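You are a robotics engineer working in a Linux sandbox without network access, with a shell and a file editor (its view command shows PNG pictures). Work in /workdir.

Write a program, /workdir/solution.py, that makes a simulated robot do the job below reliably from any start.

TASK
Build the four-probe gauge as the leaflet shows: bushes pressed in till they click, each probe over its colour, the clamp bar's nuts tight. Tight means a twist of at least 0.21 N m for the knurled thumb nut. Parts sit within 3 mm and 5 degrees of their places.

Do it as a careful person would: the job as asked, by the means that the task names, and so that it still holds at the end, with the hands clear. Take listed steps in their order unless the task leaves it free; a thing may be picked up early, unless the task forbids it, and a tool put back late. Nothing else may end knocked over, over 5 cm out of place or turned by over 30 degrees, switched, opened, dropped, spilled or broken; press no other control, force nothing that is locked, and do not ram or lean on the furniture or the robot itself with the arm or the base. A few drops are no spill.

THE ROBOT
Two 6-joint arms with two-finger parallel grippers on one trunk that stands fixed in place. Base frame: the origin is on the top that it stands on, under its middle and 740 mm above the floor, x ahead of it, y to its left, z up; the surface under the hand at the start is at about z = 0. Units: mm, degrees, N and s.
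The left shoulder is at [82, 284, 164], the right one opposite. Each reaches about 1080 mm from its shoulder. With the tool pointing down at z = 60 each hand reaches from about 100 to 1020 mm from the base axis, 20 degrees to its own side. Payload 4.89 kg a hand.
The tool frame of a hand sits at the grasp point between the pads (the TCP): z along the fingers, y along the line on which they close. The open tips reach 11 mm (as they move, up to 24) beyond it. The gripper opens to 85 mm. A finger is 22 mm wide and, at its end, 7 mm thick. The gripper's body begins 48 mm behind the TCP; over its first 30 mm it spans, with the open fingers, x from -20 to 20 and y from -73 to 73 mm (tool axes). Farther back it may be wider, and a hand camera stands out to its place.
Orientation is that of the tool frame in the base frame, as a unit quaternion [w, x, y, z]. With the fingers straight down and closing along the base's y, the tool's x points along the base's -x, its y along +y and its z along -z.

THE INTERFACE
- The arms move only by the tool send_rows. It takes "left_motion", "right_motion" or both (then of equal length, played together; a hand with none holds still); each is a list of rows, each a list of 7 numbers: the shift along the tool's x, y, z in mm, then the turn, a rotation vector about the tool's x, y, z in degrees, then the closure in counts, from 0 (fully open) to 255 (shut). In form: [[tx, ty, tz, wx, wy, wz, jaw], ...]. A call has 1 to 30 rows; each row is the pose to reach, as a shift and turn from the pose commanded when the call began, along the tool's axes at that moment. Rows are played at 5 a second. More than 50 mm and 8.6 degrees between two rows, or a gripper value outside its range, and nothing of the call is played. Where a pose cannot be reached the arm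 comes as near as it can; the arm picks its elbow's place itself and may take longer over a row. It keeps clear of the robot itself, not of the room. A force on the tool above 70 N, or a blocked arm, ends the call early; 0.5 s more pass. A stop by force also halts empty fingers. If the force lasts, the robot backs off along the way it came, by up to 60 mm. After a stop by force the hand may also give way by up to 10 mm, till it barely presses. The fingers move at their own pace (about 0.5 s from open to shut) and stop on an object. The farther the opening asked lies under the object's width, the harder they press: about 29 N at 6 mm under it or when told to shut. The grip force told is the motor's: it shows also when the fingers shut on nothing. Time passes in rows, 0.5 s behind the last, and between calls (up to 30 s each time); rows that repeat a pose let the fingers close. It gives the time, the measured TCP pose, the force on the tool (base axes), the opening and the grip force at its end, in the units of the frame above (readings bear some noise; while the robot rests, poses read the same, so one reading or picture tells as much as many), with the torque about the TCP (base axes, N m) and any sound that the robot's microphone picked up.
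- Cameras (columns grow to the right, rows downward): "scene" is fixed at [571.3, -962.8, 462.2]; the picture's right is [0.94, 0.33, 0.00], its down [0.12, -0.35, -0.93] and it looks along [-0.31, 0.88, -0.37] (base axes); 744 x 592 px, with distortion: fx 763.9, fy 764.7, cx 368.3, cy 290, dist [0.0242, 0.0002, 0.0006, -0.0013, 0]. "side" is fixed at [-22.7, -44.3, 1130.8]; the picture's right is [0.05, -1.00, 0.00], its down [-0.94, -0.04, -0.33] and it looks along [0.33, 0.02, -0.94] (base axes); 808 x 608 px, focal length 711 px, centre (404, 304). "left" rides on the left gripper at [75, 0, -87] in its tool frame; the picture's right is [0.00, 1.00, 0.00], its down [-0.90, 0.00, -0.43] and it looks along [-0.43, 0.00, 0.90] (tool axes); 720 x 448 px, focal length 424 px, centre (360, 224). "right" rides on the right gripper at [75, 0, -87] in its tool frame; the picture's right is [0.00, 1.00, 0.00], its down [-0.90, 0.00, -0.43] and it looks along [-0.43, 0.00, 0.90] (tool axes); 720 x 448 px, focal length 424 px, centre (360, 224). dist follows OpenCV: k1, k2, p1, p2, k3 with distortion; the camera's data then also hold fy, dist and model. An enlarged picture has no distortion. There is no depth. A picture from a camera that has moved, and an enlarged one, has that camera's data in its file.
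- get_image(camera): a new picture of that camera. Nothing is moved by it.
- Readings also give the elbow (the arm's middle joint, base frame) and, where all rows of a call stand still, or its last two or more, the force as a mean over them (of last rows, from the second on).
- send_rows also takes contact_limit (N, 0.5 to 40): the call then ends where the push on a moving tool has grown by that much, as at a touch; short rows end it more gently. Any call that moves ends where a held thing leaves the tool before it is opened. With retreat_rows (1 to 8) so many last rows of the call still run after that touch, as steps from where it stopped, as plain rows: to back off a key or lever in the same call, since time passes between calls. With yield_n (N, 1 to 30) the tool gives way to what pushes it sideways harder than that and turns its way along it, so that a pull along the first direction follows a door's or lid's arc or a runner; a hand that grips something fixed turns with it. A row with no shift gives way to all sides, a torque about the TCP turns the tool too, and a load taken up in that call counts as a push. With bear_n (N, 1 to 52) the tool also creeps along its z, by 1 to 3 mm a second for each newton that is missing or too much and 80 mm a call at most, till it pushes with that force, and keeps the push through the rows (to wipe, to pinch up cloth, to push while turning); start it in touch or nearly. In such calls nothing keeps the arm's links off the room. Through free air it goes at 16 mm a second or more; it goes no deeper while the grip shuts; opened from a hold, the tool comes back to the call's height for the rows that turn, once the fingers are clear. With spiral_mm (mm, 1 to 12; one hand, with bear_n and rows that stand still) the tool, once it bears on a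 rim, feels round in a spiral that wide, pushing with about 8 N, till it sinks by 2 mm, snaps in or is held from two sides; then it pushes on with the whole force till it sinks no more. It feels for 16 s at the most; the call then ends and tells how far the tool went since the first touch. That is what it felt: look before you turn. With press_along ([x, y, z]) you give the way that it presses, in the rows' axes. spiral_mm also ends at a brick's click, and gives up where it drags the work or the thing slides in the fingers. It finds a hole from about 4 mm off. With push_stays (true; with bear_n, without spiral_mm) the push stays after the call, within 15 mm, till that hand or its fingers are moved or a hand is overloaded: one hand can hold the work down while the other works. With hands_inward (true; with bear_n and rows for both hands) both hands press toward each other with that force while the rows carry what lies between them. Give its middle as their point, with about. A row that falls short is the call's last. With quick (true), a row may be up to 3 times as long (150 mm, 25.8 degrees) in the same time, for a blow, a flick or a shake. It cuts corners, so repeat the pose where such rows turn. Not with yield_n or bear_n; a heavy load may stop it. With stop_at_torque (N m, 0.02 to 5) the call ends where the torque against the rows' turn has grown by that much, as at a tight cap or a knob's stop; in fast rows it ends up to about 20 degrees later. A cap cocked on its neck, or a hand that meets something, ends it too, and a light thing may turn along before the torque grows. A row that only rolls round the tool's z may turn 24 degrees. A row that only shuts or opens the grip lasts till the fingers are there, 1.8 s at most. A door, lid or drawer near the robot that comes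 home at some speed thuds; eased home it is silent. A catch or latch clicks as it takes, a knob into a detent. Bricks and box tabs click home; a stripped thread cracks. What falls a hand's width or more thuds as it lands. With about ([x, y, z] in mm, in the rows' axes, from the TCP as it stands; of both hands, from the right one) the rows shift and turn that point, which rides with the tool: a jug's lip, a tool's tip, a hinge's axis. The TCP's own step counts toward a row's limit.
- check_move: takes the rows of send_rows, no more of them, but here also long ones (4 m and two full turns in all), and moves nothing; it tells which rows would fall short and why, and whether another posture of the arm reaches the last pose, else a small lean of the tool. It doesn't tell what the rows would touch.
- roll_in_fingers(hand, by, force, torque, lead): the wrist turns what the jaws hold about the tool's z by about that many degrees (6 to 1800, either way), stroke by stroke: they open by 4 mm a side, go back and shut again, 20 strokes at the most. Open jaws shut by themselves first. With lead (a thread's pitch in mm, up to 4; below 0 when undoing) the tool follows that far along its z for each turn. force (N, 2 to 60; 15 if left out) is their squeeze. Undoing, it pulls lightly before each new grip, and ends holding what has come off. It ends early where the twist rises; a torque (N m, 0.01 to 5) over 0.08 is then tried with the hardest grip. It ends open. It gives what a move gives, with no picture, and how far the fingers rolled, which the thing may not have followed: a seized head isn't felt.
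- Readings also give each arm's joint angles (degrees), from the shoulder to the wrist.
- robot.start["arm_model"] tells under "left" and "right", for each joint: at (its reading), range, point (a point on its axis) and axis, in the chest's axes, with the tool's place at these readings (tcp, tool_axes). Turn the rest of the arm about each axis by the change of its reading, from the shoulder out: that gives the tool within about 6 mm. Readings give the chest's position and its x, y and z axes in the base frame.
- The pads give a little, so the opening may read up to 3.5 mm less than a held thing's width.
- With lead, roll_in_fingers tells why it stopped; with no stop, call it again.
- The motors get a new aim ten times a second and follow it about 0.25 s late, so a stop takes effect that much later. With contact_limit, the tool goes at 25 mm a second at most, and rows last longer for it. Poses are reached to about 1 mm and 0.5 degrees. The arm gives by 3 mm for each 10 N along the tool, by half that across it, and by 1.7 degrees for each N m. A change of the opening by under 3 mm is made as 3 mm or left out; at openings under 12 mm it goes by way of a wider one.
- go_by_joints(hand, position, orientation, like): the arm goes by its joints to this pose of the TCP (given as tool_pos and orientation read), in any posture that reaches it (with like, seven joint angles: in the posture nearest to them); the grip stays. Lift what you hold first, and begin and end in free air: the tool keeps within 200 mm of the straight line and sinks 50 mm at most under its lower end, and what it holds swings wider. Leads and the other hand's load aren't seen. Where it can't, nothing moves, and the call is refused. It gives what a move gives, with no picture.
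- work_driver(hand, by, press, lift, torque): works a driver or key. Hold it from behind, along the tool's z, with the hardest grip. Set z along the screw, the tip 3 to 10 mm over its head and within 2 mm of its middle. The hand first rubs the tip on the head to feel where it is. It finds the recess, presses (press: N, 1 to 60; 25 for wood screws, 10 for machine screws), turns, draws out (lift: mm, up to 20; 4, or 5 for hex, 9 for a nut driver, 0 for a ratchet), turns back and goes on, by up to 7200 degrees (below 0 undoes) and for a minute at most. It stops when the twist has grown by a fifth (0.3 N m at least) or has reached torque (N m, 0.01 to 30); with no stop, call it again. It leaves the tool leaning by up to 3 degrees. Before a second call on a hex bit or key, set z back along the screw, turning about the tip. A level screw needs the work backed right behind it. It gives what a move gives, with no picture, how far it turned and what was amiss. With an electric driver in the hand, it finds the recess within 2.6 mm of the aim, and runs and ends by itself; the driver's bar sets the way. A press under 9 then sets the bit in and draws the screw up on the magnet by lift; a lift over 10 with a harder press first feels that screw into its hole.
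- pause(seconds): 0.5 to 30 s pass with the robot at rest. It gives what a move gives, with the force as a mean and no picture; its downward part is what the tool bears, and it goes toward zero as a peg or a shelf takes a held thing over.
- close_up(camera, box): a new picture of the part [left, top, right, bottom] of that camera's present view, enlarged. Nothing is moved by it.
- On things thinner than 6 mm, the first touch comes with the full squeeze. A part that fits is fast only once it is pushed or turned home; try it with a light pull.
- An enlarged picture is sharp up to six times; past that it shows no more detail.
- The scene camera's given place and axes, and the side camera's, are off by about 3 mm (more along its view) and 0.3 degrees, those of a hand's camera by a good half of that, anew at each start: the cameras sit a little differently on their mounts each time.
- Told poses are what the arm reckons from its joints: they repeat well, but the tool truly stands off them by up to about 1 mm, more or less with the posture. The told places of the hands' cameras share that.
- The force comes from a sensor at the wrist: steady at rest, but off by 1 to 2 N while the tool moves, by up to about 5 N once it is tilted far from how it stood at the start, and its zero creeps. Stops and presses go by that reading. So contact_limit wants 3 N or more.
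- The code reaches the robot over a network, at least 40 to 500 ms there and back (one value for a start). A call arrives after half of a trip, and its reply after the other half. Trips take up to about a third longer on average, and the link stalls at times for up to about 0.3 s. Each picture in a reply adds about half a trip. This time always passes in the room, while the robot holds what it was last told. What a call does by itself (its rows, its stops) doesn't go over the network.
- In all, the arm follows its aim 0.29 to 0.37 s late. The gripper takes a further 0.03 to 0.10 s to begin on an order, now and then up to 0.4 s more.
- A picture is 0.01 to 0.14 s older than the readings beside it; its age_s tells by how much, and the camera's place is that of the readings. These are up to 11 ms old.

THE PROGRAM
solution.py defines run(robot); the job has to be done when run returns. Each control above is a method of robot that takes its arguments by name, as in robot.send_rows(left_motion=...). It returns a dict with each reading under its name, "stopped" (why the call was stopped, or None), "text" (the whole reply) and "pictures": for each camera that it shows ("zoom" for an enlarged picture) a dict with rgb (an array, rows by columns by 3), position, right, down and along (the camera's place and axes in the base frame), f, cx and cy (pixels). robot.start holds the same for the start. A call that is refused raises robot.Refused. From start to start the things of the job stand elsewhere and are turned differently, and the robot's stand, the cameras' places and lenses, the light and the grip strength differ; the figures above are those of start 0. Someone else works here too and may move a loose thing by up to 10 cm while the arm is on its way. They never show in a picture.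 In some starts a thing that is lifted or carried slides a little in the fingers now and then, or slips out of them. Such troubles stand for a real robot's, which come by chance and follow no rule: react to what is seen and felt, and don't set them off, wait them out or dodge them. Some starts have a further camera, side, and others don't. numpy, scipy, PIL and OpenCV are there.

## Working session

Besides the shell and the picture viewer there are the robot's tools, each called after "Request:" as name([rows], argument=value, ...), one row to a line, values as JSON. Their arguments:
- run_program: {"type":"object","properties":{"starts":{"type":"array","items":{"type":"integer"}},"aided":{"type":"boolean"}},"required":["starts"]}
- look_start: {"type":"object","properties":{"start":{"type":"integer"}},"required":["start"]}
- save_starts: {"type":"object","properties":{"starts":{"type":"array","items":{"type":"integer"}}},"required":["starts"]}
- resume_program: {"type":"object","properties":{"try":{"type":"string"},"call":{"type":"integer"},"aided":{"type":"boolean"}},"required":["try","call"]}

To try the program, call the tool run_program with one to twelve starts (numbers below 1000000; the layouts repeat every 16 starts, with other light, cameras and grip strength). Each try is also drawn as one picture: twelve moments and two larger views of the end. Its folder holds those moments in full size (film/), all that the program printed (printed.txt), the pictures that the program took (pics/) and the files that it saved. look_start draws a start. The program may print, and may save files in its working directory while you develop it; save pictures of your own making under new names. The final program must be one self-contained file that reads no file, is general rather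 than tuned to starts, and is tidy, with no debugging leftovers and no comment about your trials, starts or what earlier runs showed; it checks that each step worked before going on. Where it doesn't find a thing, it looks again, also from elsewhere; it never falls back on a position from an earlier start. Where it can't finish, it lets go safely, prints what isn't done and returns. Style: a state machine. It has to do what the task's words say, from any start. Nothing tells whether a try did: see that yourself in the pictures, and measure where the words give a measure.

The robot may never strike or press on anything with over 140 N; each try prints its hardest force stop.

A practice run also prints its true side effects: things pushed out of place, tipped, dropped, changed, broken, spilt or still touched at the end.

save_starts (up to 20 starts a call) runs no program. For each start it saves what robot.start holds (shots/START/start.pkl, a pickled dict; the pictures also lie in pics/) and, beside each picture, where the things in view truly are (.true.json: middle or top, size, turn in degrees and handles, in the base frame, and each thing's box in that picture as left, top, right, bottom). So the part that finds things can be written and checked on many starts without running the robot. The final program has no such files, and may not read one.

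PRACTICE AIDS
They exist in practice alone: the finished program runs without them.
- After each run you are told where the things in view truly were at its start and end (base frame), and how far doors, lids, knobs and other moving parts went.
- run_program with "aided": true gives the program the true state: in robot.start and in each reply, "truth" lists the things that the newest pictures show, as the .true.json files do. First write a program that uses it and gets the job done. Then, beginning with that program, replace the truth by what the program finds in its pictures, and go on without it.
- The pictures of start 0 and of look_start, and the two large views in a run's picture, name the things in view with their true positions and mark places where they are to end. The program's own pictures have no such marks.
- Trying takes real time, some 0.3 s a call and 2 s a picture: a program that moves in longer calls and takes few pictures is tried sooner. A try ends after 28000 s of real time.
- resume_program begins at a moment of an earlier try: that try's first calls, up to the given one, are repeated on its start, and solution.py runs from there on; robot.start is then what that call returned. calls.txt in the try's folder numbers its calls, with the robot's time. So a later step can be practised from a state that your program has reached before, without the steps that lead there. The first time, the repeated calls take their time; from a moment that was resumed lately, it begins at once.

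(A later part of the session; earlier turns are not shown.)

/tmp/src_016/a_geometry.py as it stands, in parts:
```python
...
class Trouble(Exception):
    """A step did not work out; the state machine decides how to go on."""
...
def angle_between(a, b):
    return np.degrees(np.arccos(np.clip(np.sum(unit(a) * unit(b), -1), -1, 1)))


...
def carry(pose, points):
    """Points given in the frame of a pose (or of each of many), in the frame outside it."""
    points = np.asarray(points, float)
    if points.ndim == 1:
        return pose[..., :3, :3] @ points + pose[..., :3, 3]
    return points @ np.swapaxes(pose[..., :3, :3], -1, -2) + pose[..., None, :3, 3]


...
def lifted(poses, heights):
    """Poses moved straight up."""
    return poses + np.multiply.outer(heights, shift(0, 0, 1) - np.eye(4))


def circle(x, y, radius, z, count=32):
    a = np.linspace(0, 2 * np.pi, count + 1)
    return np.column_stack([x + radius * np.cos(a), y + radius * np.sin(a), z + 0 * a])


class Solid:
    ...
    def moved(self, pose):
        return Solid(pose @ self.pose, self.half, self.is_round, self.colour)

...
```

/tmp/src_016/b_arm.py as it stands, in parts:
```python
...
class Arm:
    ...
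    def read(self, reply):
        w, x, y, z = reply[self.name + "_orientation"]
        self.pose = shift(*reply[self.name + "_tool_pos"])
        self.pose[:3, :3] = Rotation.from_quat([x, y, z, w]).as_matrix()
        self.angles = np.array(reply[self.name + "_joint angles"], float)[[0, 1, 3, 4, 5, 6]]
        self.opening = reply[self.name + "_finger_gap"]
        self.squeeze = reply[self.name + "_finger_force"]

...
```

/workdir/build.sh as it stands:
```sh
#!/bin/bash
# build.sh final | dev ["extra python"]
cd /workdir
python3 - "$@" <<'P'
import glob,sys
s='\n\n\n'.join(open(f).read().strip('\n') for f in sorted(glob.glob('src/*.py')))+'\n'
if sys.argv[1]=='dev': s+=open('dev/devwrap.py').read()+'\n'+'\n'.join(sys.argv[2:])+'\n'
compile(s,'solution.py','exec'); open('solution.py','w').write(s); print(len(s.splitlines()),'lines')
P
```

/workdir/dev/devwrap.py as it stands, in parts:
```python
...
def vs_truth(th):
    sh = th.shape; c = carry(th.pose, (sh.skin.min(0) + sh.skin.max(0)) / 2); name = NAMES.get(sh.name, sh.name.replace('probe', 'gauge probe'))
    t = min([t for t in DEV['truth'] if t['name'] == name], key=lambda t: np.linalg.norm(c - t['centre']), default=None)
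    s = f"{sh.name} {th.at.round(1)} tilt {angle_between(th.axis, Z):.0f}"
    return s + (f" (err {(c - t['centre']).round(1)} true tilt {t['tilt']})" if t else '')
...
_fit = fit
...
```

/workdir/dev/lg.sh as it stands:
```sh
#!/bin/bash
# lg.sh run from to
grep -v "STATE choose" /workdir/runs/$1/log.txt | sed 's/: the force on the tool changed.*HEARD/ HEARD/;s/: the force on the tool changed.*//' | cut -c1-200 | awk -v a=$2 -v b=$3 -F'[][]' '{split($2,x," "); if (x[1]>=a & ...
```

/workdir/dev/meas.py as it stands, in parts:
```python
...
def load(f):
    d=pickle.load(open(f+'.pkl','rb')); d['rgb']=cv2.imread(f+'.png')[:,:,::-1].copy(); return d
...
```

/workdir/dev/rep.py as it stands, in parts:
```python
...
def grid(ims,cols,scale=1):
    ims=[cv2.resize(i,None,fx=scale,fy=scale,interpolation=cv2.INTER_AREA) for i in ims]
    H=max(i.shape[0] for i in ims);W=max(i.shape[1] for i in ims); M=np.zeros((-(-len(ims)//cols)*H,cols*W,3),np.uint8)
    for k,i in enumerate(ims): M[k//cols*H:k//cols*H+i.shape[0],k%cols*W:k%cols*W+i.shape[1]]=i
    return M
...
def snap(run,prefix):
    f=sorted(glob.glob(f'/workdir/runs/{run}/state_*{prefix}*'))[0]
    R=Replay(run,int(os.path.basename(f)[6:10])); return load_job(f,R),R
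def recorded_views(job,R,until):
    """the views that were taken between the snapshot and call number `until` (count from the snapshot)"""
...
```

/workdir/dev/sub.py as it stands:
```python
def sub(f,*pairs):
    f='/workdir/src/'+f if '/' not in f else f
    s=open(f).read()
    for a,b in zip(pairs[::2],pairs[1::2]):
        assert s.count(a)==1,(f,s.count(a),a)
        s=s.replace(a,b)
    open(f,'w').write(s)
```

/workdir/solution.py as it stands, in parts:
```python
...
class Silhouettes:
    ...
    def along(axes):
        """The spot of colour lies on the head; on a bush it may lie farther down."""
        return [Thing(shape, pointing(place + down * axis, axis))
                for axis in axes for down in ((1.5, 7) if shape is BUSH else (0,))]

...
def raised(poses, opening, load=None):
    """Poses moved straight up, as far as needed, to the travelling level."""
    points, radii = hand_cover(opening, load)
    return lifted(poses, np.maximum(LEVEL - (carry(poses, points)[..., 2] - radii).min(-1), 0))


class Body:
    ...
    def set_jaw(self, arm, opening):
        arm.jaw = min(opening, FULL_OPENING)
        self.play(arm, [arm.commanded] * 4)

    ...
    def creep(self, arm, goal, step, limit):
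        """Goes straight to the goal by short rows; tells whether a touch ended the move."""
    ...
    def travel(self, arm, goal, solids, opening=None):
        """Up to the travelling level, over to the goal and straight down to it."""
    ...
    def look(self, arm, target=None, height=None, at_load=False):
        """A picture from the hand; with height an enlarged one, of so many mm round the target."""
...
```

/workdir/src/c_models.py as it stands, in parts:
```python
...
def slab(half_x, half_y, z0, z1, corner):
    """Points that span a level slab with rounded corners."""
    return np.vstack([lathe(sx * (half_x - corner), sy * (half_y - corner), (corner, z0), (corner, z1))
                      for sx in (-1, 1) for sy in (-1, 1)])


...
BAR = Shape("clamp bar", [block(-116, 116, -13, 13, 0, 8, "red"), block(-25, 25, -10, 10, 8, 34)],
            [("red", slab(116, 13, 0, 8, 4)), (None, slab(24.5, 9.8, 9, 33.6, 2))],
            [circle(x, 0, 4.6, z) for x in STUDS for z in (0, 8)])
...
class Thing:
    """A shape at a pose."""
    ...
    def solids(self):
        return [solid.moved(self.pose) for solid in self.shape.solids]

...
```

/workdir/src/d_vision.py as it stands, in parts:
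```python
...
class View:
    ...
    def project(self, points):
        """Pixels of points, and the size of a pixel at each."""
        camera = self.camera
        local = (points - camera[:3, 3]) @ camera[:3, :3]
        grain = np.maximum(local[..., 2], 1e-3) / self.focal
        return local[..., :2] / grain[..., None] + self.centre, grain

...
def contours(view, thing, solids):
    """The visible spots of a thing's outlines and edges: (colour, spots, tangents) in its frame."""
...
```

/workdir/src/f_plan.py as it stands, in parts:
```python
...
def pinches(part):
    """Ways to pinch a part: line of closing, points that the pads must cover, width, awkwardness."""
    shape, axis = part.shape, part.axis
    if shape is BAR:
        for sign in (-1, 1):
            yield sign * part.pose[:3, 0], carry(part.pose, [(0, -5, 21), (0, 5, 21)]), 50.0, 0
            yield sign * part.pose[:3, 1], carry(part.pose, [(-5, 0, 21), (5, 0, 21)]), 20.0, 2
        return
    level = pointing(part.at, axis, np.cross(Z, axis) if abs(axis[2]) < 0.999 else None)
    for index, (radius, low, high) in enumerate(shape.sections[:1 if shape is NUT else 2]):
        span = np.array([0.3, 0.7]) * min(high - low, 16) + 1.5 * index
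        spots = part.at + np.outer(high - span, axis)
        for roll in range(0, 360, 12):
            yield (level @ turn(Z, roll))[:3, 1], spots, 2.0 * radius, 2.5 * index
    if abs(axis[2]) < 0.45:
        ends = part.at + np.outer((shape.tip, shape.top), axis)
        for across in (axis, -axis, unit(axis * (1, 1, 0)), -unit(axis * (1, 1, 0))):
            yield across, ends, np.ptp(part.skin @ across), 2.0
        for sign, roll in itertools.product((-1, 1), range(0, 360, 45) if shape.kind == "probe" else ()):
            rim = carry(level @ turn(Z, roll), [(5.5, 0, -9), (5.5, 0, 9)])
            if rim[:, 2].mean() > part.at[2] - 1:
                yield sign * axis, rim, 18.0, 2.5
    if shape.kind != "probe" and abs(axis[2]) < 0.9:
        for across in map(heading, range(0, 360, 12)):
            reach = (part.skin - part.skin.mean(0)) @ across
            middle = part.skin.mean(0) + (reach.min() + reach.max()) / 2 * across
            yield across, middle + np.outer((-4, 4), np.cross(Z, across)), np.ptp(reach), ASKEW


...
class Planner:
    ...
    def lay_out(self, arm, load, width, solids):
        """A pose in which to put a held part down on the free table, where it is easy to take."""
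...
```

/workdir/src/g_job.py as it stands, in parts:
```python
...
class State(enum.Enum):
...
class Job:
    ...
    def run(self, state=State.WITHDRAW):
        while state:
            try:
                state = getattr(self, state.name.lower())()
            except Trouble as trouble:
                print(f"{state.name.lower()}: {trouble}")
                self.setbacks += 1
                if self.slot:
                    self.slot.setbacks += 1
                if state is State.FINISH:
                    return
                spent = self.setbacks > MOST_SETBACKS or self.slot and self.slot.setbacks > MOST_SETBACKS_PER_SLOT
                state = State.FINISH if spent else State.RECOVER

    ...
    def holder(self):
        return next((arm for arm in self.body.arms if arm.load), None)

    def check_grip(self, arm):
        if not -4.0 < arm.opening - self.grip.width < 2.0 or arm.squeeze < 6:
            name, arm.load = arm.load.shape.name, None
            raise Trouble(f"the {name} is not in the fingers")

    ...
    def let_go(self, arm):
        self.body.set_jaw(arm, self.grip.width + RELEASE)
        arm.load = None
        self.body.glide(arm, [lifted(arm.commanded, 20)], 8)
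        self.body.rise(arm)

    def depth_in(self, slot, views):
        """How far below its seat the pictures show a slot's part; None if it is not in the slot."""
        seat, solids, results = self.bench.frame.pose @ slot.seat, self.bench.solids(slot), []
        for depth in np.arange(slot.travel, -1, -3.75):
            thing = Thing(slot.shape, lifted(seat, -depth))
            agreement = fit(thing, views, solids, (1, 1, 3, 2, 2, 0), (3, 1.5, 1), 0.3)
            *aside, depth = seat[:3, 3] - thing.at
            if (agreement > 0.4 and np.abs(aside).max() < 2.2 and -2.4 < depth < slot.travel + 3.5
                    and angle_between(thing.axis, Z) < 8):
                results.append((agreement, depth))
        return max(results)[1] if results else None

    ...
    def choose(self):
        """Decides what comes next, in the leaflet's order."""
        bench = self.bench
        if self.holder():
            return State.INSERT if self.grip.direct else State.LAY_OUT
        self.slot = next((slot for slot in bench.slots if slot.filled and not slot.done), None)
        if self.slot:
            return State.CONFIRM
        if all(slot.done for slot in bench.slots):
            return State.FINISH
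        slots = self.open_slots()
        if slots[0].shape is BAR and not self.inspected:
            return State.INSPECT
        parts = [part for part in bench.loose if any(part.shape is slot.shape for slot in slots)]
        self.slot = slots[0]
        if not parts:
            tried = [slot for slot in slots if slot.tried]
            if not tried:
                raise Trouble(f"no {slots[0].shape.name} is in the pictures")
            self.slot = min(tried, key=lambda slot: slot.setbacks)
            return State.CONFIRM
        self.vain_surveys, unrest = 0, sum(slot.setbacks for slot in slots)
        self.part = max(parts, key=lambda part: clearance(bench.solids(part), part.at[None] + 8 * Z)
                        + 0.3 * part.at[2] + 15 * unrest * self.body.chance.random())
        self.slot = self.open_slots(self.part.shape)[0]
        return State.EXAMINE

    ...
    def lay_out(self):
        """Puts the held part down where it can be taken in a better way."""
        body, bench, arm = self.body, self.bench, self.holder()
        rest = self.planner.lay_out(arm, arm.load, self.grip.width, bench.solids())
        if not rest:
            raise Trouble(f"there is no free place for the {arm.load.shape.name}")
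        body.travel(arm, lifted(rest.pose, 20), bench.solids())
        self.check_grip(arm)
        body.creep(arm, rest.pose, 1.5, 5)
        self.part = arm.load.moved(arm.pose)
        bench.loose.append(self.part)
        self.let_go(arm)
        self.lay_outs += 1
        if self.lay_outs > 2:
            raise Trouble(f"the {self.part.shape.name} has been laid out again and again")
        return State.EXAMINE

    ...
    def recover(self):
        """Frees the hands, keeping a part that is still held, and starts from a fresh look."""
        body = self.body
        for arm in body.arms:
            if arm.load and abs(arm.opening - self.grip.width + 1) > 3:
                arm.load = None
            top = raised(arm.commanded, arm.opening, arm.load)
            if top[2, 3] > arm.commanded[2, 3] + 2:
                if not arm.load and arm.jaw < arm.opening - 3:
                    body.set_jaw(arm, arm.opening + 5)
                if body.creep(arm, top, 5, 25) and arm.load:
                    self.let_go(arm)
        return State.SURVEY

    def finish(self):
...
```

```bash
cd /workdir; export OMP_NUM_THREADS=1 OPENBLAS_NUM_THREADS=1; cat > /tmp/h.py <<'E'
exec(open('/workdir/dev/rep.py').read())
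run='018_start11'
for pre,n in (('0455_examine',6),('0433_examine',7),('0499_examine',8)):
    job,R=snap(run,pre); views=recorded_views(job,R,n); solids=job.bench.solids(job.part)
    for hw in (9.8,10.3,10.8,11.3):
      for hl,top,c in ((24.5,33.6,2),(24.8,33.8,3)):
        BAR.bodies[1]=(None,slab(hl,hw,9,top,c))
        t=Thing(BAR,job.part.pose); q=_fit(t,views,solids,(8,8,8,8,4,4),(10,5,2.5,1.2),0.4)
        print(pre,hw,hl,round(q,3),vs_truth(t))
E
python3 /tmp/h.py
```

```text
0455_examine 9.8 24.5 0.908 clamp bar [ 150.2 -129.9   -0.6] tilt 0 (err [ 0.2  0.1 -0.6] true tilt 0)
0455_examine 9.8 24.8 0.884 clamp bar [ 150.2 -129.9   -0.6] tilt 0 (err [ 0.2  0.1 -0.6] true tilt 0)
0455_examine 10.3 24.5 0.927 clamp bar [ 150.1 -129.9   -0.6] tilt 1 (err [ 0.3  0.2 -0.6] true tilt 0)
0455_examine 10.3 24.8 0.903 clamp bar [ 150.1 -129.9   -0.6] tilt 1 (err [ 0.4  0.2 -0.6] true tilt 0)
0455_examine 10.8 24.5 0.876 clamp bar [ 150.  -129.9   -0.5] tilt 2 (err [ 0.5  0.2 -0.5] true tilt 0)
0455_examine 10.8 24.8 0.882 clamp bar [ 150.  -129.9   -0.5] tilt 2 (err [ 0.5  0.2 -0.5] true tilt 0)
0455_examine 11.3 24.5 0.854 clamp bar [ 150.  -129.9   -0.5] tilt 3 (err [ 0.7  0.2 -0.5] true tilt 0)
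0455_examine 11.3 24.8 0.848 clamp bar [ 150.  -129.9   -0.5] tilt 3 (err [ 0.7  0.2 -0.5] true tilt 0)
0433_examine 9.8 24.5 0.83 clamp bar [ 335.6 -386.3   20.9] tilt 95 (err [ 0.2  0.  -0.5] true tilt 94)
0433_examine 9.8 24.8 0.825 clamp bar [ 335.7 -386.4   20.8] tilt 95 (err [ 0.2 -0.1 -0.6] true tilt 94)
0433_examine 10.3 24.5 0.819 clamp bar [ 335.6 -386.3   21. ] tilt 95 (err [ 0.2  0.  -0.4] true tilt 94)
0433_examine 10.3 24.8 0.813 clamp bar [ 335.7 -386.3   20.9] tilt 95 (err [ 0.2 -0.  -0.5] true tilt 94)
0433_examine 10.8 24.5 0.804 clamp bar [ 335.6 -386.3   21.1] tilt 95 (err [ 0.2  0.  -0.4] true tilt 94)
0433_examine 10.8 24.8 0.802 clamp bar [ 335.6 -386.3   21.1] tilt 95 (err [ 0.2  0.  -0.4] true tilt 94)
0433_examine 11.3 24.5 0.802 clamp bar [ 335.6 -386.3   21. ] tilt 95 (err [ 0.2  0.  -0.4] true tilt 94)
0433_examine 11.3 24.8 0.801 clamp bar [ 335.6 -386.3   21.1] tilt 95 (err [ 0.2  0.  -0.4] true tilt 94)
0499_examine 9.8 24.5 0.818 clamp bar [358.2 -48.7  63.5] tilt 34 (err [-0.   0.5 -0.4] true tilt 34)
0499_examine 9.8 24.8 0.813 clamp bar [358.2 -48.7  63.5] tilt 34 (err [-0.   0.5 -0.4] true tilt 34)
0499_examine 10.3 24.5 0.82 clamp bar [358.2 -48.7  63.5] tilt 34 (err [-0.   0.6 -0.4] true tilt 34)
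0499_examine 10.3 24.8 0.812 clamp bar [358.2 -48.7  63.6] tilt 34 (err [-0.   0.6 -0.4] true tilt 34)
0499_examine 10.8 24.5 0.787 clamp bar [358.2 -48.7  63.5] tilt 34 (err [-0.1  0.6 -0.4] true tilt 34)
0499_examine 10.8 24.8 0.773 clamp bar [358.2 -48.7  63.5] tilt 34 (err [-0.1  0.6 -0.4] true tilt 34)
0499_examine 11.3 24.5 0.754 clamp bar [358.2 -48.7  63.5] tilt 34 (err [-0.1  0.6 -0.5] true tilt 34)
0499_examine 11.3 24.8 0.745 clamp bar [358.2 -48.7  63.5] tilt 34 (err [-0.1  0.6 -0.4] true tilt 34)
```

```bash
cd /workdir; export OMP_NUM_THREADS=1 OPENBLAS_NUM_THREADS=1; cat > /tmp/h.py <<'E'
exec(open('/workdir/dev/rep.py').read())
run='018_start11'
for pre,n in (('0455_examine',6),('0433_examine',7),('0499_examine',8)):
    job,R=snap(run,pre); views=recorded_views(job,R,n); solids=job.bench.solids(job.part)
    for r in (0,1,2,3,4,5):
        def rb(r):
            return np.vstack([slab(25-r*(1-np.cos(a)),11-r*(1-np.cos(a)),9,34-r*(1-np.sin(a)),max(r*np.cos(a),.1)) for a in np.radians((0,30,60,90))])
        BAR.bodies[1]=(None,rb(r) if r else slab(24.5,9.8,9,33.6,2))
        t=Thing(BAR,job.part.pose); q=_fit(t,views,solids,(8,8,8,8,4,4),(10,5,2.5,1.2),0.4)
        print(pre,r,round(q,3),vs_truth(t), round(angle_between(t.axis,Z),1))
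E
python3 /tmp/h.py
```

```text
0455_examine 0 0.908 clamp bar [ 150.2 -129.9   -0.6] tilt 0 (err [ 0.2  0.1 -0.6] true tilt 0) 0.1
0455_examine 1 0.855 clamp bar [ 150.  -129.9   -0.5] tilt 2 (err [ 0.6  0.2 -0.5] true tilt 0) 2.0
0455_examine 2 0.866 clamp bar [ 150.1 -129.9   -0.5] tilt 1 (err [ 0.5  0.2 -0.5] true tilt 0) 1.5
0455_examine 3 0.875 clamp bar [ 150.1 -129.9   -0.5] tilt 1 (err [ 0.4  0.2 -0.5] true tilt 0) 1.0
0455_examine 4 0.891 clamp bar [ 150.1 -129.9   -0.5] tilt 1 (err [ 0.3  0.1 -0.5] true tilt 0) 0.6
0455_examine 5 0.877 clamp bar [ 150.1 -129.9   -0.5] tilt 0 (err [ 0.2  0.1 -0.5] true tilt 0) 0.4
0433_examine 0 0.83 clamp bar [ 335.6 -386.3   20.9] tilt 95 (err [ 0.2  0.  -0.5] true tilt 94) 94.8
0433_examine 1 0.773 clamp bar [ 335.6 -386.4   20.7] tilt 95 (err [ 0.2 -0.1 -0.7] true tilt 94) 94.8
0433_examine 2 0.823 clamp bar [ 335.6 -386.3   20.9] tilt 95 (err [ 0.2 -0.  -0.5] true tilt 94) 94.8
0433_examine 3 0.812 clamp bar [ 335.6 -386.3   21.1] tilt 95 (err [ 0.2  0.1 -0.3] true tilt 94) 94.8
0433_examine 4 0.821 clamp bar [ 335.7 -386.2   21.1] tilt 95 (err [ 0.3  0.1 -0.3] true tilt 94) 94.8
0433_examine 5 0.826 clamp bar [ 335.7 -386.3   21. ] tilt 95 (err [ 0.3  0.  -0.4] true tilt 94) 94.8
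0499_examine 0 0.818 clamp bar [358.2 -48.7  63.5] tilt 34 (err [-0.   0.5 -0.4] true tilt 34) 34.2
0499_examine 1 0.755 clamp bar [358.2 -48.8  63.5] tilt 34 (err [-0.1  0.6 -0.4] true tilt 34) 34.4
0499_examine 2 0.791 clamp bar [358.2 -48.8  63.5] tilt 34 (err [-0.1  0.6 -0.5] true tilt 34) 34.4
0499_examine 3 0.806 clamp bar [358.2 -48.7  63.5] tilt 34 (err [-0.   0.5 -0.4] true tilt 34) 34.2
0499_examine 4 0.812 clamp bar [358.2 -48.7  63.6] tilt 34 (err [ 0.   0.5 -0.3] true tilt 34) 34.3
0499_examine 5 0.816 clamp bar [358.2 -48.7  63.6] tilt 34 (err [ 0.1  0.5 -0.3] true tilt 34) 34.1
```

```bash
cd /workdir; cat dev/sub.py; python3 - <<'E'
exec(open('/workdir/dev/sub.py').read())
sub('f_plan.py','[(-5, 0, 21), (5, 0, 21)]), 20.0, 2','[(-5, 0, 21), (5, 0, 21)]), 22.0, 2')
sub('g_job.py',
'''            except Trouble as trouble:
''','''            except (Trouble, ValueError, IndexError, cv2.error) as trouble:
''',
'''    def check_grip(self, arm):
        if not -4.0 < arm.opening - self.grip.width < 2.0 or arm.squeeze < 6:
''','''    def holds(self, arm):
        return -4.0 < arm.opening - self.grip.width < 3.0 and arm.squeeze > 6

    def check_grip(self, arm):
        if not self.holds(arm):
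''',
'''    def depth_in(self, slot, views):
''','''    def put_down(self, arm):
        """Lays the held part on the free table and gives it."""
        body, bench = self.body, self.bench
        rest = self.planner.lay_out(arm, arm.load, self.grip.width, bench.solids())
        if not rest:
            raise Trouble(f"there is no free place for the {arm.load.shape.name}")
        body.travel(arm, lifted(rest.pose, 20), bench.solids())
        self.check_grip(arm)
        body.creep(arm, rest.pose, 1.5, 5)
        bench.loose.append(arm.load.moved(arm.pose))
        self.let_go(arm)
        return bench.loose[-1]

    def free_hands(self):
        """Lifts the hands out of the work; only a part that is held as planned comes along."""
        for arm in self.body.arms:
            if arm.load and not self.holds(arm):
                arm.load = None
            top = raised(arm.commanded, arm.opening, arm.load)
            if top[2, 3] > arm.commanded[2, 3] + 2:
                if not arm.load and arm.jaw < arm.opening - 3:
                    self.body.set_jaw(arm, arm.opening + 5)
                if self.body.creep(arm, top, 5, 25) and arm.load:
                    self.let_go(arm)

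    def depth_in(self, slot, views):
''',
'''        body, bench, arm = self.body, self.bench, self.holder()
        rest = self.planner.lay_out(arm, arm.load, self.grip.width, bench.solids())
        if not rest:
            raise Trouble(f"there is no free place for the {arm.load.shape.name}")
        body.travel(arm, lifted(rest.pose, 20), bench.solids())
        self.check_grip(arm)
        body.creep(arm, rest.pose, 1.5, 5)
        self.part = arm.load.moved(arm.pose)
        bench.loose.append(self.part)
        self.let_go(arm)
        self.lay_outs += 1
''','''        self.part = self.put_down(self.holder())
        self.lay_outs += 1
''',
'''        """Frees the hands, keeping a part that is still held, and starts from a fresh look."""
        body = self.body
        for arm in body.arms:
            if arm.load and abs(arm.opening - self.grip.width + 1) > 3:
                arm.load = None
            top = raised(arm.commanded, arm.opening, arm.load)
            if top[2, 3] > arm.commanded[2, 3] + 2:
                if not arm.load and arm.jaw < arm.opening - 3:
                    body.set_jaw(arm, arm.opening + 5)
                if body.creep(arm, top, 5, 25) and arm.load:
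                    self.let_go(arm)
        return State.SURVEY
''','''        """After a setback the job goes on from a fresh look at the whole table."""
        self.free_hands()
        return State.SURVEY
''',
'''        if self.holder():
            self.lay_out()
        for arm in sorted''','''        self.free_hands()
        if self.holder():
            self.put_down(self.holder())
        for arm in sorted''')
E
grep -n "MISHAPS +=\|^STOP\|^RESUME" solution.py; cat src/a_geometry.py src/b_arm.py
```

```text
def sub(f,*pairs):
    f='/workdir/src/'+f if '/' not in f else f
    s=open(f).read()
    for a,b in zip(pairs[::2],pairs[1::2]):
        assert s.count(a)==1,(f,s.count(a),a)
        s=s.replace(a,b)
    open(f,'w').write(s)
2104:STOP = RESUME = None
2119:RESUME='/workdir/runs/016_start11/state_0393_pick.pkl'
2120:MISHAPS += [('bar',BAR_BOARD,0,40,25,0,62),('bar',FRAME,20,-60,165,20,0),('bar',BAR_BOARD,40,60,165,100,25)]
2122:STOP=lambda job,name,r: job.bench.slots[8].done
"""Builds the four-probe gauge: four bushes, four probes, the clamp bar and its two nuts.

Everything is found in the pictures of the hand cameras by fitting models of the things to them.
Grasps and paths are checked against those models. The job itself is the state machine `Job`.
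Lengths are in mm, angles in degrees, forces in N; a pose is a 4 x 4 matrix in the base frame.
"""
import enum
import functools
import itertools
from types import SimpleNamespace

import cv2
import numpy as np
from scipy.spatial.transform import Rotation

X, Y, Z = np.eye(3)


class Trouble(Exception):
    """A step did not work out; the state machine decides how to go on."""


# --------------------------------------------------------------------------------------------
# Poses and solids
# --------------------------------------------------------------------------------------------

def unit(v):
    v = np.asarray(v, float)
    return v / np.maximum(np.linalg.norm(v, axis=-1, keepdims=True), 1e-9)


def angle_between(a, b):
    return np.degrees(np.arccos(np.clip(np.sum(unit(a) * unit(b), -1), -1, 1)))


def heading(azimuth, tilt=90.0):
    """The unit vector that leans from the vertical by tilt, toward the azimuth."""
    a, t = np.radians(azimuth), np.radians(tilt)
    return np.array([np.sin(t) * np.cos(a), np.sin(t) * np.sin(a), np.cos(t)])


def shift(x, y, z):
    pose = np.eye(4)
    pose[:3, 3] = x, y, z
    return pose


def turn(axis, degrees=1.0):
    pose = np.eye(4)
    pose[:3, :3] = Rotation.from_rotvec(np.asarray(axis, float) * degrees, degrees=True).as_matrix()
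    return pose


def standing(x, y, yaw, z=0.0):
    return shift(x, y, z) @ turn(Z, yaw)


def pointing(origin, axis, side=None):
    """The pose at origin whose z lies along axis and whose y lies as near to side as it can."""
    z = unit(axis)
    if side is None:
        side = Y if abs(z[1]) < 0.9 else X
    x = unit(np.cross(side, z))
    pose = shift(*origin)
    pose[:3, :3] = np.column_stack([x, np.cross(z, x), z])
    return pose


def inverse(pose):
    return np.linalg.inv(pose)


def carry(pose, points):
    """Points given in the frame of a pose (or of each of many), in the frame outside it."""
    points = np.asarray(points, float)
    if points.ndim == 1:
        return pose[..., :3, :3] @ points + pose[..., :3, 3]
    return points @ np.swapaxes(pose[..., :3, :3], -1, -2) + pose[..., None, :3, 3]


def step_between(a, b):
    """Shift and rotation vector that lead from pose a to pose b, along the axes of a."""
    step = inverse(a) @ b
    return step[:3, 3], Rotation.from_matrix(step[:3, :3]).as_rotvec(degrees=True)


def gap_between(a, b):
    """How far two poses are apart, in mm and in degrees."""
    return tuple(np.linalg.norm(step) for step in step_between(a, b))


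def pose_between(a, b, share):
    along, about = step_between(a, b)
    return a @ shift(*along * share) @ turn(about, share)


def line_between(a, b, mm, degrees=4.0):
    """Evenly spaced poses after a, up to b."""
    count = int(np.ceil(max(*np.divide(gap_between(a, b), (mm, degrees)), 1)))
    return np.array([pose_between(a, b, k / count) for k in range(1, count + 1)])


def lifted(poses, heights):
    """Poses moved straight up."""
    return poses + np.multiply.outer(heights, shift(0, 0, 1) - np.eye(4))


def circle(x, y, radius, z, count=32):
    a = np.linspace(0, 2 * np.pi, count + 1)
    return np.column_stack([x + radius * np.cos(a), y + radius * np.sin(a), z + 0 * a])


class Solid:
    """A box, or a cylinder round its z, given by the pose of its middle and its half sizes."""

    def __init__(self, pose, half, is_round=False, colour=None):
        self.pose, self.half, self.is_round, self.colour = pose, np.asarray(half, float), is_round, colour

    def moved(self, pose):
        return Solid(pose @ self.pose, self.half, self.is_round, self.colour)

    def local(self, points):
        return (points - self.pose[:3, 3]) @ self.pose[:3, :3]

    def skin(self):
        """Points that span the solid."""
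        x, y, z = (np.linspace(-half, half, int(half / 3.5) + 2) for half in self.half)
        if self.is_round:
            return carry(self.pose, np.vstack([circle(0, 0, self.half[0], level, 12)[1:] for level in z]))
        return carry(self.pose, list(itertools.product(x, y, z)))

    def distance(self, points):
        """Signed distance of points from the surface."""
        p = self.local(points)
        if self.is_round:
            parts = [np.hypot(p[..., 0], p[..., 1]) - self.half[0], np.abs(p[..., 2]) - self.half[2]]
        else:
            parts = [np.abs(p[..., k]) - self.half[k] for k in range(3)]
        outside = np.sqrt(sum(np.maximum(part, 0) ** 2 for part in parts))
        return outside + np.minimum(np.maximum.reduce(parts), 0)

    def entry(self, origin, points, grow=0.0):
        """Where rays from origin enter the solid, as a share of the way to points; else inf."""
        o, half = self.local(origin), self.half + grow
        d = self.local(points) - o
        d = np.where(np.abs(d) < 1e-9, 1e-9, d)
        first, last = np.zeros(d.shape[:-1]), np.full(d.shape[:-1], np.inf)
        for k in (2,) if self.is_round else (0, 1, 2):
            a, b = (-half[k] - o[k]) / d[..., k], (half[k] - o[k]) / d[..., k]
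            first, last = np.maximum(first, np.minimum(a, b)), np.minimum(last, np.maximum(a, b))
        if self.is_round:
            a = d[..., 0] ** 2 + d[..., 1] ** 2
            b = d[..., 0] * o[0] + d[..., 1] * o[1]
            root = np.sqrt(np.maximum(b * b - a * (o[0] ** 2 + o[1] ** 2 - half[0] ** 2), 0))
            first, last = np.maximum(first, (-b - root) / a), np.minimum(last, (-b + root) / a)
        return np.where(first < last, first, np.inf)


def block(x0, x1, y0, y1, z0, z1, colour=None):
    return Solid(shift((x0 + x1) / 2, (y0 + y1) / 2, (z0 + z1) / 2),
                 (abs(x1 - x0) / 2, abs(y1 - y0) / 2, abs(z1 - z0) / 2), False, colour)


def post(x, y, radius, z0, z1, colour=None):
    return Solid(shift(x, y, (z0 + z1) / 2), (radius, radius, abs(z1 - z0) / 2), True, colour)


def rod(a, b, radius):
    a, b = np.asarray(a, float), np.asarray(b, float)
    return Solid(pointing((a + b) / 2, b - a), (radius, radius, np.linalg.norm(b - a) / 2), True)


def clearance(solids, points, radii=0.0, enough=40.0):
    """Least gap between the solids and spheres (the last axis but one), up to enough."""
    flat = points.reshape(-1, 3)
    middle = (flat.min(0) + flat.max(0)) / 2
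    reach = np.linalg.norm(flat.max(0) - middle) + np.max(radii) + enough
    gap = np.full(points.shape[:-2], float(enough))
    for solid in solids:
        if solid.distance(middle) < reach:
            gap = np.minimum(gap, (solid.distance(points) - radii).min(-1))
    return gap


def hidden(solids, eye, points, grow=0.0):
    """Which of the points lie behind one of the solids, seen from the eye."""
    result = np.zeros(points.shape[:-1], bool)
    if result.size:
        ways = points.reshape(-1, 3) - eye
        middle = unit(unit(ways).mean(0))
        spread = np.radians(angle_between(ways, middle).max())
        for solid in solids:
            way, size = solid.pose[:3, 3] - eye, np.linalg.norm(solid.half) + 2 * abs(grow)
            far = np.linalg.norm(way)
            if far <= size or np.arccos(np.clip(way @ middle / far, -1, 1)) < spread + np.arcsin(size / far):
                result |= solid.entry(eye, points, grow) < 1
    return result


# --------------------------------------------------------------------------------------------
# The robot's body
# --------------------------------------------------------------------------------------------

UPPER_ARM, FOREARM, WRIST_SIDE, WRIST_LINK, WRIST_TO_TCP = 425.0, 392.0, 134.0, 100.0, 242.0
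FULL_OPENING = 85.0
PAD_HALF_WIDTH, PAD_LENGTH = 11.0, 37.5
FINGERS_DOWN = turn(Y, 180)

TABLE = block(-600, 1200, -1500, 1500, -200, 0)
TRUNK = [post(0, 0, 50, 0, 80, "black"), block(-60, 95, -30, 30, 70, 115, "black"),
         rod((-10, 0, 110), (-220, 0, 900), 35)]
WALL_AND_SHELF = [block(645, 900, -1500, 1500, 0, 1500), block(385, 900, -1500, 1500, 650, 1500),
                  block(0, 330, -1500, 1500, 0, 100).moved(shift(385, 0, 660) @ turn(Y, 28))]


def tip_reach(opening):
    """How far the finger tips stand out beyond the TCP."""
    return np.sqrt(57.15 ** 2 - (opening / 2 - 5.1) ** 2) - 32.95


def finger_points(opening):
    """Points on the skin of both fingers, in the tool frame."""
    profile = ((0, 7.5), (3, 8.7), (6, 10.6), (9, 13), (15, 13), (22, 13), (29, 13), (36, 14))
    return np.array([(x, side * (opening / 2 + out), tip_reach(opening) - height)
                     for side in (-1, 1) for height, thickness in profile for out in (0, thickness)
                     for x in np.linspace(-PAD_HALF_WIDTH, PAD_HALF_WIDTH, 5)])


def hand_spheres(opening, fingers=False):
    """Middles and radii of spheres that cover the hand, or that behind its fingers, in the tool frame."""
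    g, top = opening / 2, tip_reach(opening) - PAD_LENGTH
    links = [(g + 6, top - 14, 15), (g + 18, top - 15, 15), (g / 2 + 34, top / 2 - 42, 20),
             (g / 2 + 12, top / 2 - 42, 20), (52, -72, 22), (20, -72, 24)]
    balls = [(0, side * y, z, r) for side in (-1, 1) for y, z, r in links]
    balls += [(0, 0, z, 41) for z in (-110, -135, -160, -185)]
    balls += [(84, 0, -97, 24), (58, 0, -112, 16), (-44, 0, -108, 20), (-44, 0, -90, 20)]
    balls = np.array(balls + [(0, side * (g + 5), 10, 30) for side in (-1, 1) if fingers], float)
    return balls[:, :3], balls[:, 3]


def hand_cover(opening, load=None):
    """Spheres and points for the whole hand, with the fingers open or shut, and for what it holds."""
    middles, radii = hand_spheres(opening)
    points = np.vstack([finger_points(opening), finger_points(10)] + ([load.skin] if load else []))
    return np.vstack([middles, points]), np.r_[radii, np.zeros(len(points))]


def hand_blinds(opening):
    """Solids for the parts of the hand that stand in its own camera's view."""
    g, tip = opening / 2, tip_reach(opening)
    blinds = [block(-38, 38, -45, 45, -200, -72)]
    for s in (-1, 1):
        blinds += [block(-11, 11, s * g, s * (g + 7.5), tip - 39, tip),
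                   block(-8, 8, s * (g + 6), s * (g + 14), tip - 39, tip - 2),
                   block(-20, 20, s * (g - 6), s * (g + 34), -75, tip - 38)]
    return blinds


class Arm:
    """Kinematics and the known state of one arm."""

    # Each link runs between two joints of the skeleton and is covered by so many spheres.
    LINKS = ((0, 1, 66, 3), (1, 2, 62, 4), (3, 4, 54, 9), (5, 6, 60, 4), (7, 8, 44, 10),
             (9, 10, 42, 5), (11, 12, 42, 4), (13, 14, 42, 4))
    RADII = np.concatenate([[radius] * count for _, _, radius, count in LINKS]).astype(float)
    ROOT, FORE, WRIST = slice(0, 16), slice(20, 28), slice(30, None)

    def __init__(self, name, start):
        model = start["arm_model"][name]
        self.name, self.side = name, 1.0 if name == "left" else -1.0
        self.shoulder = np.add(model["point"][0], start["chest position"])
        self.limits = np.array(model["range"], float)[[0, 1, 3, 4, 5, 6]] + [6, -6]
        self.limits[1, 0], self.limits[4] = -50, (22, 158)
        self.read(start)
        self.commanded, self.jaw, self.load = self.pose, FULL_OPENING, None
        picture = start["pictures"][name]
        camera = shift(*picture["position"])
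        camera[:3, :3] = Rotation.from_matrix(
            np.column_stack([picture[key] for key in ("right", "down", "along")])).as_matrix()
        self.mount = inverse(self.pose) @ camera
        self.focal, self.picture_size = picture["f"], np.array(picture["rgb"].shape[1::-1])
        self.white = None

    def read(self, reply):
        w, x, y, z = reply[self.name + "_orientation"]
        self.pose = shift(*reply[self.name + "_tool_pos"])
        self.pose[:3, :3] = Rotation.from_quat([x, y, z, w]).as_matrix()
        self.angles = np.array(reply[self.name + "_joint angles"], float)[[0, 1, 3, 4, 5, 6]]
        self.opening = reply[self.name + "_finger_gap"]
        self.squeeze = reply[self.name + "_finger_force"]

    def solve(self, poses):
        """Joint angles for tool poses; NaN where the arm cannot take the pose."""
        s, z = self.side, poses[..., :3, 2]
        wrist = poses[..., :3, 3] - WRIST_TO_TCP * z - self.shoulder
        with np.errstate(invalid="ignore"):
            swing = np.arctan2(wrist[..., 1], wrist[..., 0]) + s * np.arcsin(
                WRIST_SIDE / np.hypot(wrist[..., 0], wrist[..., 1]))
            ahead = np.stack([np.cos(swing), np.sin(swing), 0 * swing], -1)
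            across = np.cross(Z, ahead)
            link = unit(np.cross(z, across))
            end = wrist - WRIST_LINK * link
            out, up = np.sum(end * ahead, -1), end[..., 2]
            far = np.hypot(out, up)
            elbow = np.pi - np.arccos((UPPER_ARM ** 2 + FOREARM ** 2 - far ** 2) / (2 * UPPER_ARM * FOREARM))
            lift = np.arctan2(out, up) - np.arccos(
                (UPPER_ARM ** 2 + far ** 2 - FOREARM ** 2) / (2 * UPPER_ARM * far))
            bend = lift + elbow + np.arctan2(link[..., 2], np.sum(link * ahead, -1))
            twist = np.arccos(-s * np.sum(z * across, -1))
            roll = s * np.arctan2(-np.sum(poses[..., :3, 1] * link, -1), -np.sum(poses[..., :3, 0] * link, -1))
            angles = np.degrees(np.stack([-s * swing, lift, elbow, bend, twist, roll], -1))
            angles[..., 3] = (angles[..., 3] + 80) % 360 - 80
            within = np.all((angles > self.limits[:, 0]) & (angles < self.limits[:, 1]), -1)
        return np.where(within[..., None], angles, np.nan)

    def skeleton(self, angles):
        """The tool's pose and the ends of the links for joint angles."""
        s, (swing, lift, elbow, bend, twist, roll) = self.side, np.moveaxis(np.radians(angles)[..., None], -2, 0)
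        ahead = np.cos(swing) * X - s * np.sin(swing) * Y
        across = np.cross(Z, ahead)
        inward = -s * across
        knee = self.shoulder + UPPER_ARM * (np.sin(lift) * ahead + np.cos(lift) * Z)
        end = knee + FOREARM * (np.sin(lift + elbow) * ahead + np.cos(lift + elbow) * Z)
        link = np.cos(bend - lift - elbow) * ahead + np.sin(bend - lift - elbow) * Z
        wrist = end + WRIST_SIDE * inward + WRIST_LINK * link
        z = np.cos(twist) * inward + np.sin(twist) * np.cross(across, link)
        x = -np.cos(roll) * link + np.sin(s * roll) * np.cross(z, link)
        pose = np.zeros(x.shape[:-1] + (4, 4))
        pose[..., :3, :] = np.stack([x, np.cross(z, x), z, wrist + WRIST_TO_TCP * z], -1)
        pose[..., 3, 3] = 1
        root = self.shoulder + 0 * x
        joints = [root - 120 * Z, root + 10 * Z, root + 150 * inward, root + 138 * inward, knee + 138 * inward,
                  knee + 150 * inward, knee + 10 * inward, knee + 7 * inward, end + 7 * inward,
                  end - 15 * inward, end + WRIST_SIDE * inward, wrist - 122 * link, wrist,
                  wrist - 20 * z, wrist + 80 * z]
        return pose, joints

    def spheres(self, angles):
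        """The tool's pose and the middles of the spheres that cover the links."""
        pose, joints = self.skeleton(angles)
        middles = [joints[a] + share * (joints[b] - joints[a])
                   for a, b, _, count in self.LINKS for share in np.linspace(0, 1, count)]
        return pose, np.stack(middles, -2)

    def solids(self, angles):
        """The links and the hand at these joint angles."""
        pose, joints = self.skeleton(angles)
        solids = []
        for a, b, radius, _ in self.LINKS:
            beyond = 0.9 * radius * unit(joints[b] - joints[a])
            solids.append(rod(joints[a] - beyond, joints[b] + beyond, radius))
        hand = [block(-22, 22, -75, 75, -100, 24), block(-58, 104, -40, 40, -200, -78)]
        return solids + [solid.moved(pose) for solid in hand]

    def room(self, angles, solids):
        """Least gap between the links and the solids, or between the hand and the arm itself."""
        pose, middles = self.spheres(angles)
        gap = clearance(solids, middles[..., 8:, :], self.RADII[8:])
        hand, hand_radii = hand_spheres(FULL_OPENING / 2, True)
        hand = carry(pose, hand)
        for near, near_radii, far in ((hand, hand_radii, self.ROOT), (hand, hand_radii, self.FORE),
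                                      (middles[..., self.WRIST, :], self.RADII[self.WRIST], self.ROOT)):
            apart = np.linalg.norm(near[..., :, None, :] - middles[..., None, far, :], axis=-1)
            gap = np.minimum(gap, (apart - near_radii[:, None] - self.RADII[far]).min((-1, -2)))
        return gap
```

```bash
cd /workdir; ./build.sh dev "RESUME='/workdir/runs/016_start11/state_0393_pick.pkl'" "MISHAPS += [('bar',FRAME,20,-60,165,20,0),('bar',BAR_BOARD,40,60,165,100,25)]" "STOP=lambda job,name,r: job.bench.slots[8].done"
```

```text
2132 lines
```

Request:
resume_program(try="runs/016_start11", call=393, aided=true)

```text
start 11: the program ran to its end; ended at 1499 s after 311 calls; force stops 0; side effects: none; picture: runs/019_start11/film.png
truly, at the start (base frame, mm): gauge frame middle [313.0, -71.0, 67.0], turned -90.0 degrees; red gauge probe middle [209.0, 166.0, 7.0], turned 5.0 degrees; yellow gauge probe middle [363.0, 251.0, 48.0], turned -90.0 degrees; green gauge probe middle [330.0, 257.0, 15.0], turned 169.0 degrees; blue gauge probe middle [363.0, 203.0, 45.0], turned -90.0 degrees; red clamp bar middle [342.0, -385.0, 37.0], turned -85.0 degrees; brass guide bush middle [220.0, 301.0, 9.0], turned -1.0 degrees; brass guide bush middle [377.0, 292.0, 13.0], turned -131.0 degrees; brass guide bush middle [323.0, 141.0, 21.0], turned 178.0 degrees; brass guide bush middle [242.0, 131.0, 21.0], turned 95.0 degrees; knurled thumb nut middle [289.0, -401.0, 16.0], turned 36.0 degrees; knurled thumb nut middle [260.0, -482.0, 16.0], turned -102.0 degrees; leaflet middle [539.0, -93.0, 133.0], turned -88.0 degrees; bush board middle [318.0, 179.0, 17.0], turned -90.0 degrees
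truly, at the end (base frame, mm): gauge frame middle [313.0, -71.0, 67.0], turned -90.0 degrees; red gauge probe middle [313.0, -11.0, 68.0], turned -4.0 degrees; yellow gauge probe middle [313.0, -51.0, 59.0], turned -58.0 degrees; green gauge probe middle [313.0, -91.0, 65.0], turned -30.0 degrees; blue gauge probe middle [313.0, -131.0, 62.0], turned -125.0 degrees; red clamp bar middle [356.0, -31.0, 72.0], turned -143.0 degrees; brass guide bush middle [313.0, -131.0, 69.0], turned 126.0 degrees; brass guide bush middle [313.0, -11.0, 69.0], turned -124.0 degrees; brass guide bush middle [313.0, -91.0, 69.0], turned 106.0 degrees; brass guide bush middle [313.0, -51.0, 69.0], turned 32.0 degrees; knurled thumb nut middle [289.0, -401.0, 16.0], turned 36.0 degrees; knurled thumb nut middle [260.0, -481.0, 16.0], turned -102.0 degrees; white wiping cloth middle [254.0, -773.0, 18.0], its own corners [[295.0, -857.0, 1.0], [218.0, -820.0, 1.0], [207.0, -773.0, 1.0], [290.0, -643.0, 1.0]], 30% lying open; clamp bar board middle [298.0, -389.0, 10.0], turned -85.0 degrees
insert: the clamp bar is not in the fingers
pick: too many indices for array: array is 1-dimensional, but 2 were indexed
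pick: too many indices for array: array is 1-dimensional, but 2 were indexed
pick: too many indices for array: array is 1-dimensional, but 2 were indexed
pick: too many indices for array: array is 1-dimensional, but 2 were indexed
pick: too many indices for array: array is 1-dimensional, but 2 were indexed
pick: too many indices for array: array is 1-dimensional, but 2 were indexed
pick: too many indices for array: array is 1-dimensional, but 2 were indexed
pick: too many indices for array: array is 1-dimensional, but 2 were indexed
pick: too many indices for array: array is 1-dimensional, but 2 were indexed
not done: clamp bar at +0 mm, nut at -102 mm, nut at +102 mm
calls 311, setbacks 10, real 822s
```

```bash
cd /workdir; dev/lg.sh 019_start11 0 470 | head -70
```

```text
[ 393     1s] STATE pick clamp bar at +0 mm
[ 393     1s]       grasp 0.2s right cost 0.1 direct True w 50.0 open 63.0 tilt 0 lean 0 camside False at [-0.13  0.   36.62] tcp [ 342.86 -384.57   56.12]
[ 396     8s]       fit pick q 0.90 moved [-0.3  0.2  0.5] 0.2deg clamp bar [ 342.4 -384.3   20. ] tilt 0 (err [0.5 0.7 0. ] true tilt 0)
[ 398    15s]     send_rows right {'contact_limit': 6} [342.8, -384.2, 56.2] F [0.3, -0.8, -0.4] gap 63.2 0.0  
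[ 400    23s]     send_rows right {'contact_limit': 25} [342.7, -384.0, 96.2] F [0.7, -0.6, -2.5] gap 50.0 29.8  
[ 401    27s] STATE insert clamp bar at +0 mm
[ 405    49s] MISHAP bar (20, -60, 165, 20, 0) 0 [373.03 -51.31 201.89]
[ 406    53s] TROUBLE the clamp bar is not in the fingers
[ 406    53s] STATE recover clamp bar at +0 mm
[ 406    53s] STATE survey clamp bar at +0 mm
[ 432   108s]       fit refit q 0.69 moved [-0.9  0.7  0.4] 0.2deg frame [312.1 -70.6   0.4] tilt 0 (err [-0.9  0.4  0.4] true tilt 0)
[ 432   108s]       fit refit q 0.61 moved [-0.3  0.5 -0.3] 0.0deg bush board [317.2 179.5  -0.3] tilt 0 (err [-0.8  0.5 -0.3] true tilt 0)
[ 432   108s]       fit refit q 0.62 moved [ 0.2  0.4 -0.3] 0.0deg bar board [ 297.6 -388.8   -0.3] tilt 0 (err [-0.4  0.2 -0.3] true tilt 0)
[ 432   108s]       fit refit q 0.85 moved [ 3.  -0.1 -0.1] 0.4deg leaflet [543.6 -92.5  -0.1] tilt 0
[ 432   108s] STATE list_parts clamp bar at +0 mm
[ 432   111s]       part 0.80 nut [ 260.2 -482.2   14.7] tilt 2 (err [ 0.3 -1.3 -3.3] true tilt 0)
[ 432   111s]       part 0.57 nut [ 288.9 -400.9   20.4] tilt 143 (err [ 1.1 -0.   6. ] true tilt 0)
[ 432   111s] STATE examine clamp bar at +0 mm
[ 439   138s] STATE pick clamp bar at +0 mm
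[ 439   138s] CRASH Traceback (most recent call last):
  File "solution.py", line 2087, in g
    try: r = f(self)
             ~^^^^^^
  File "solution.py", line 1817, in pick
    self.grip = grip = self.planner.grasp(part, self.open_slots(part.shape), 0.7 * self.slot.setbacks)
                       ~~~~~~~~~~~~~~~~~~^^^^^^^^^^^^^^^^^^^^^^^^^^^^^^^^^^^^^^^^^^^^^^^^^^^^^^^^^^^^^
  File "solution.py", line 2059, in g
    t = time.time(); r = f(*a, **k); after(a, r, time.time() - t); return r
                         ~^^^^^^^^^
  File "solution.py", line 1358, in grasp
    for way, leeway in zip(ways, body.leeway(arm, tools, 30, near)):
                                 ~~~~~~~~~~~^^^^^^^^^^^^^^^^^^^^^^
  File "solution.py", line 1046, in leeway
    other, angles = self.other(arm), arm.solve(poses)
                                     ~~~~~~~~~^^^^^^^
  File "solution.py", line 294, in solve
                      ~~~~~^^^^^^^^^^^^
IndexError: too many indices for array: array is 1-dimensional, but 2 were indexed

[ 439   138s] STATE recover clamp bar at +0 mm
[ 439   138s] STATE survey clamp bar at +0 mm
[ 465   193s]       fit refit q 0.71 moved [0.  0.  0.4] 0.0deg frame [312.1 -70.5   0.4] tilt 0 (err [-0.9  0.5  0.4] true tilt 0)
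[ 465   193s]       fit refit q 0.61 moved [-0.3  0.  -0.3] 0.1deg bush board [317.  179.5  -0.3] tilt 0 (err [-1.   0.5 -0.3] true tilt 0)
[ 465   193s]       fit refit q 0.61 moved [-0.2  0.2 -0.3] 0.0deg bar board [ 297.4 -388.6   -0.3] tilt 0 (err [-0.6  0.4 -0.3] true tilt 0)
[ 465   194s]       fit refit q 0.87 moved [-0.1  0.1 -0.1] 0.0deg leaflet [543.5 -92.4  -0.1] tilt 0
[ 465   194s] STATE list_parts clamp bar at +0 mm
[ 465   196s]       part 0.81 nut [ 259.8 -482.3   14.3] tilt 1 (err [-0.1 -1.3 -3.6] true tilt 0)
[ 465   197s]       part 0.72 nut [ 288.4 -400.3   17.9] tilt 5 (err [-0.5  0.8 -0.1] true tilt 0)
[ 465   197s] STATE examine clamp bar at +0 mm
  File "solution.py", line 2087, in g
    try: r = f(self)
             ~^^^^^^
  File "solution.py", line 1817, in pick
    self.grip = grip = self.planner.grasp(part, self.open_slots(part.shape), 0.7 * self.slot.setbacks)
                       ~~~~~~~~~~~~~~~~~~^^^^^^^^^^^^^^^^^^^^^^^^^^^^^^^^^^^^^^^^^^^^^^^^^^^^^^^^^^^^^
  File "solution.py", line 2059, in g
    t = time.time(); r = f(*a, **k); after(a, r, time.time() - t); return r
                         ~^^^^^^^^^
  File "solution.py", line 1358, in grasp
    for way, leeway in zip(ways, body.leeway(arm, tools, 30, near)):
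                                 ~~~~~~~~~~~^^^^^^^^^^^^^^^^^^^^^^
  File "solution.py", line 1046, in leeway
    other, angles = self.other(arm), arm.solve(poses)
                                     ~~~~~~~~~^^^^^^^
  File "solution.py", line 294, in solve
                      ~~~~~^^^^^^^^^^^^
IndexError: too many indices for array: array is 1-dimensional, but 2 were indexed

  File "solution.py", line 2087, in g
    try: r = f(self)
```

```bash
cd /workdir; export OMP_NUM_THREADS=1 OPENBLAS_NUM_THREADS=1; cat > /tmp/h.py <<'E'
exec(open('/workdir/dev/rep.py').read())
run='019_start11'
job,R=snap(run,'0432_examine'); views=recorded_views(job,R,7)
job,R=snap(run,'0439_pick')
print(job.part.pose, vs_truth(job.part))
ims=[]
for v in views:
    im=v.rgb.astype(np.uint8).copy()
    for c,s,t in contours(v,job.part,job.bench.solids(job.part)):
        for p in v.project(carry(job.part.pose,s))[0]: cv2.circle(im,tuple(p.astype(int)),1,(0,255,0),-1)
    ims.append(im)
cv2.imwrite('/workdir/v/a.png',grid(ims,2)[...,::-1])
E
python3 /tmp/h.py
```

```text
[[  0.69   0.56   0.47 359.93]
 [  0.52   0.07  -0.85 -39.  ]
 [ -0.5    0.83  -0.24  69.61]
 [  0.     0.     0.     1.  ]] clamp bar [359.9 -39.   69.6] tilt 104 (err [ 11.9 -22.4  -6.5] true tilt 76)
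```

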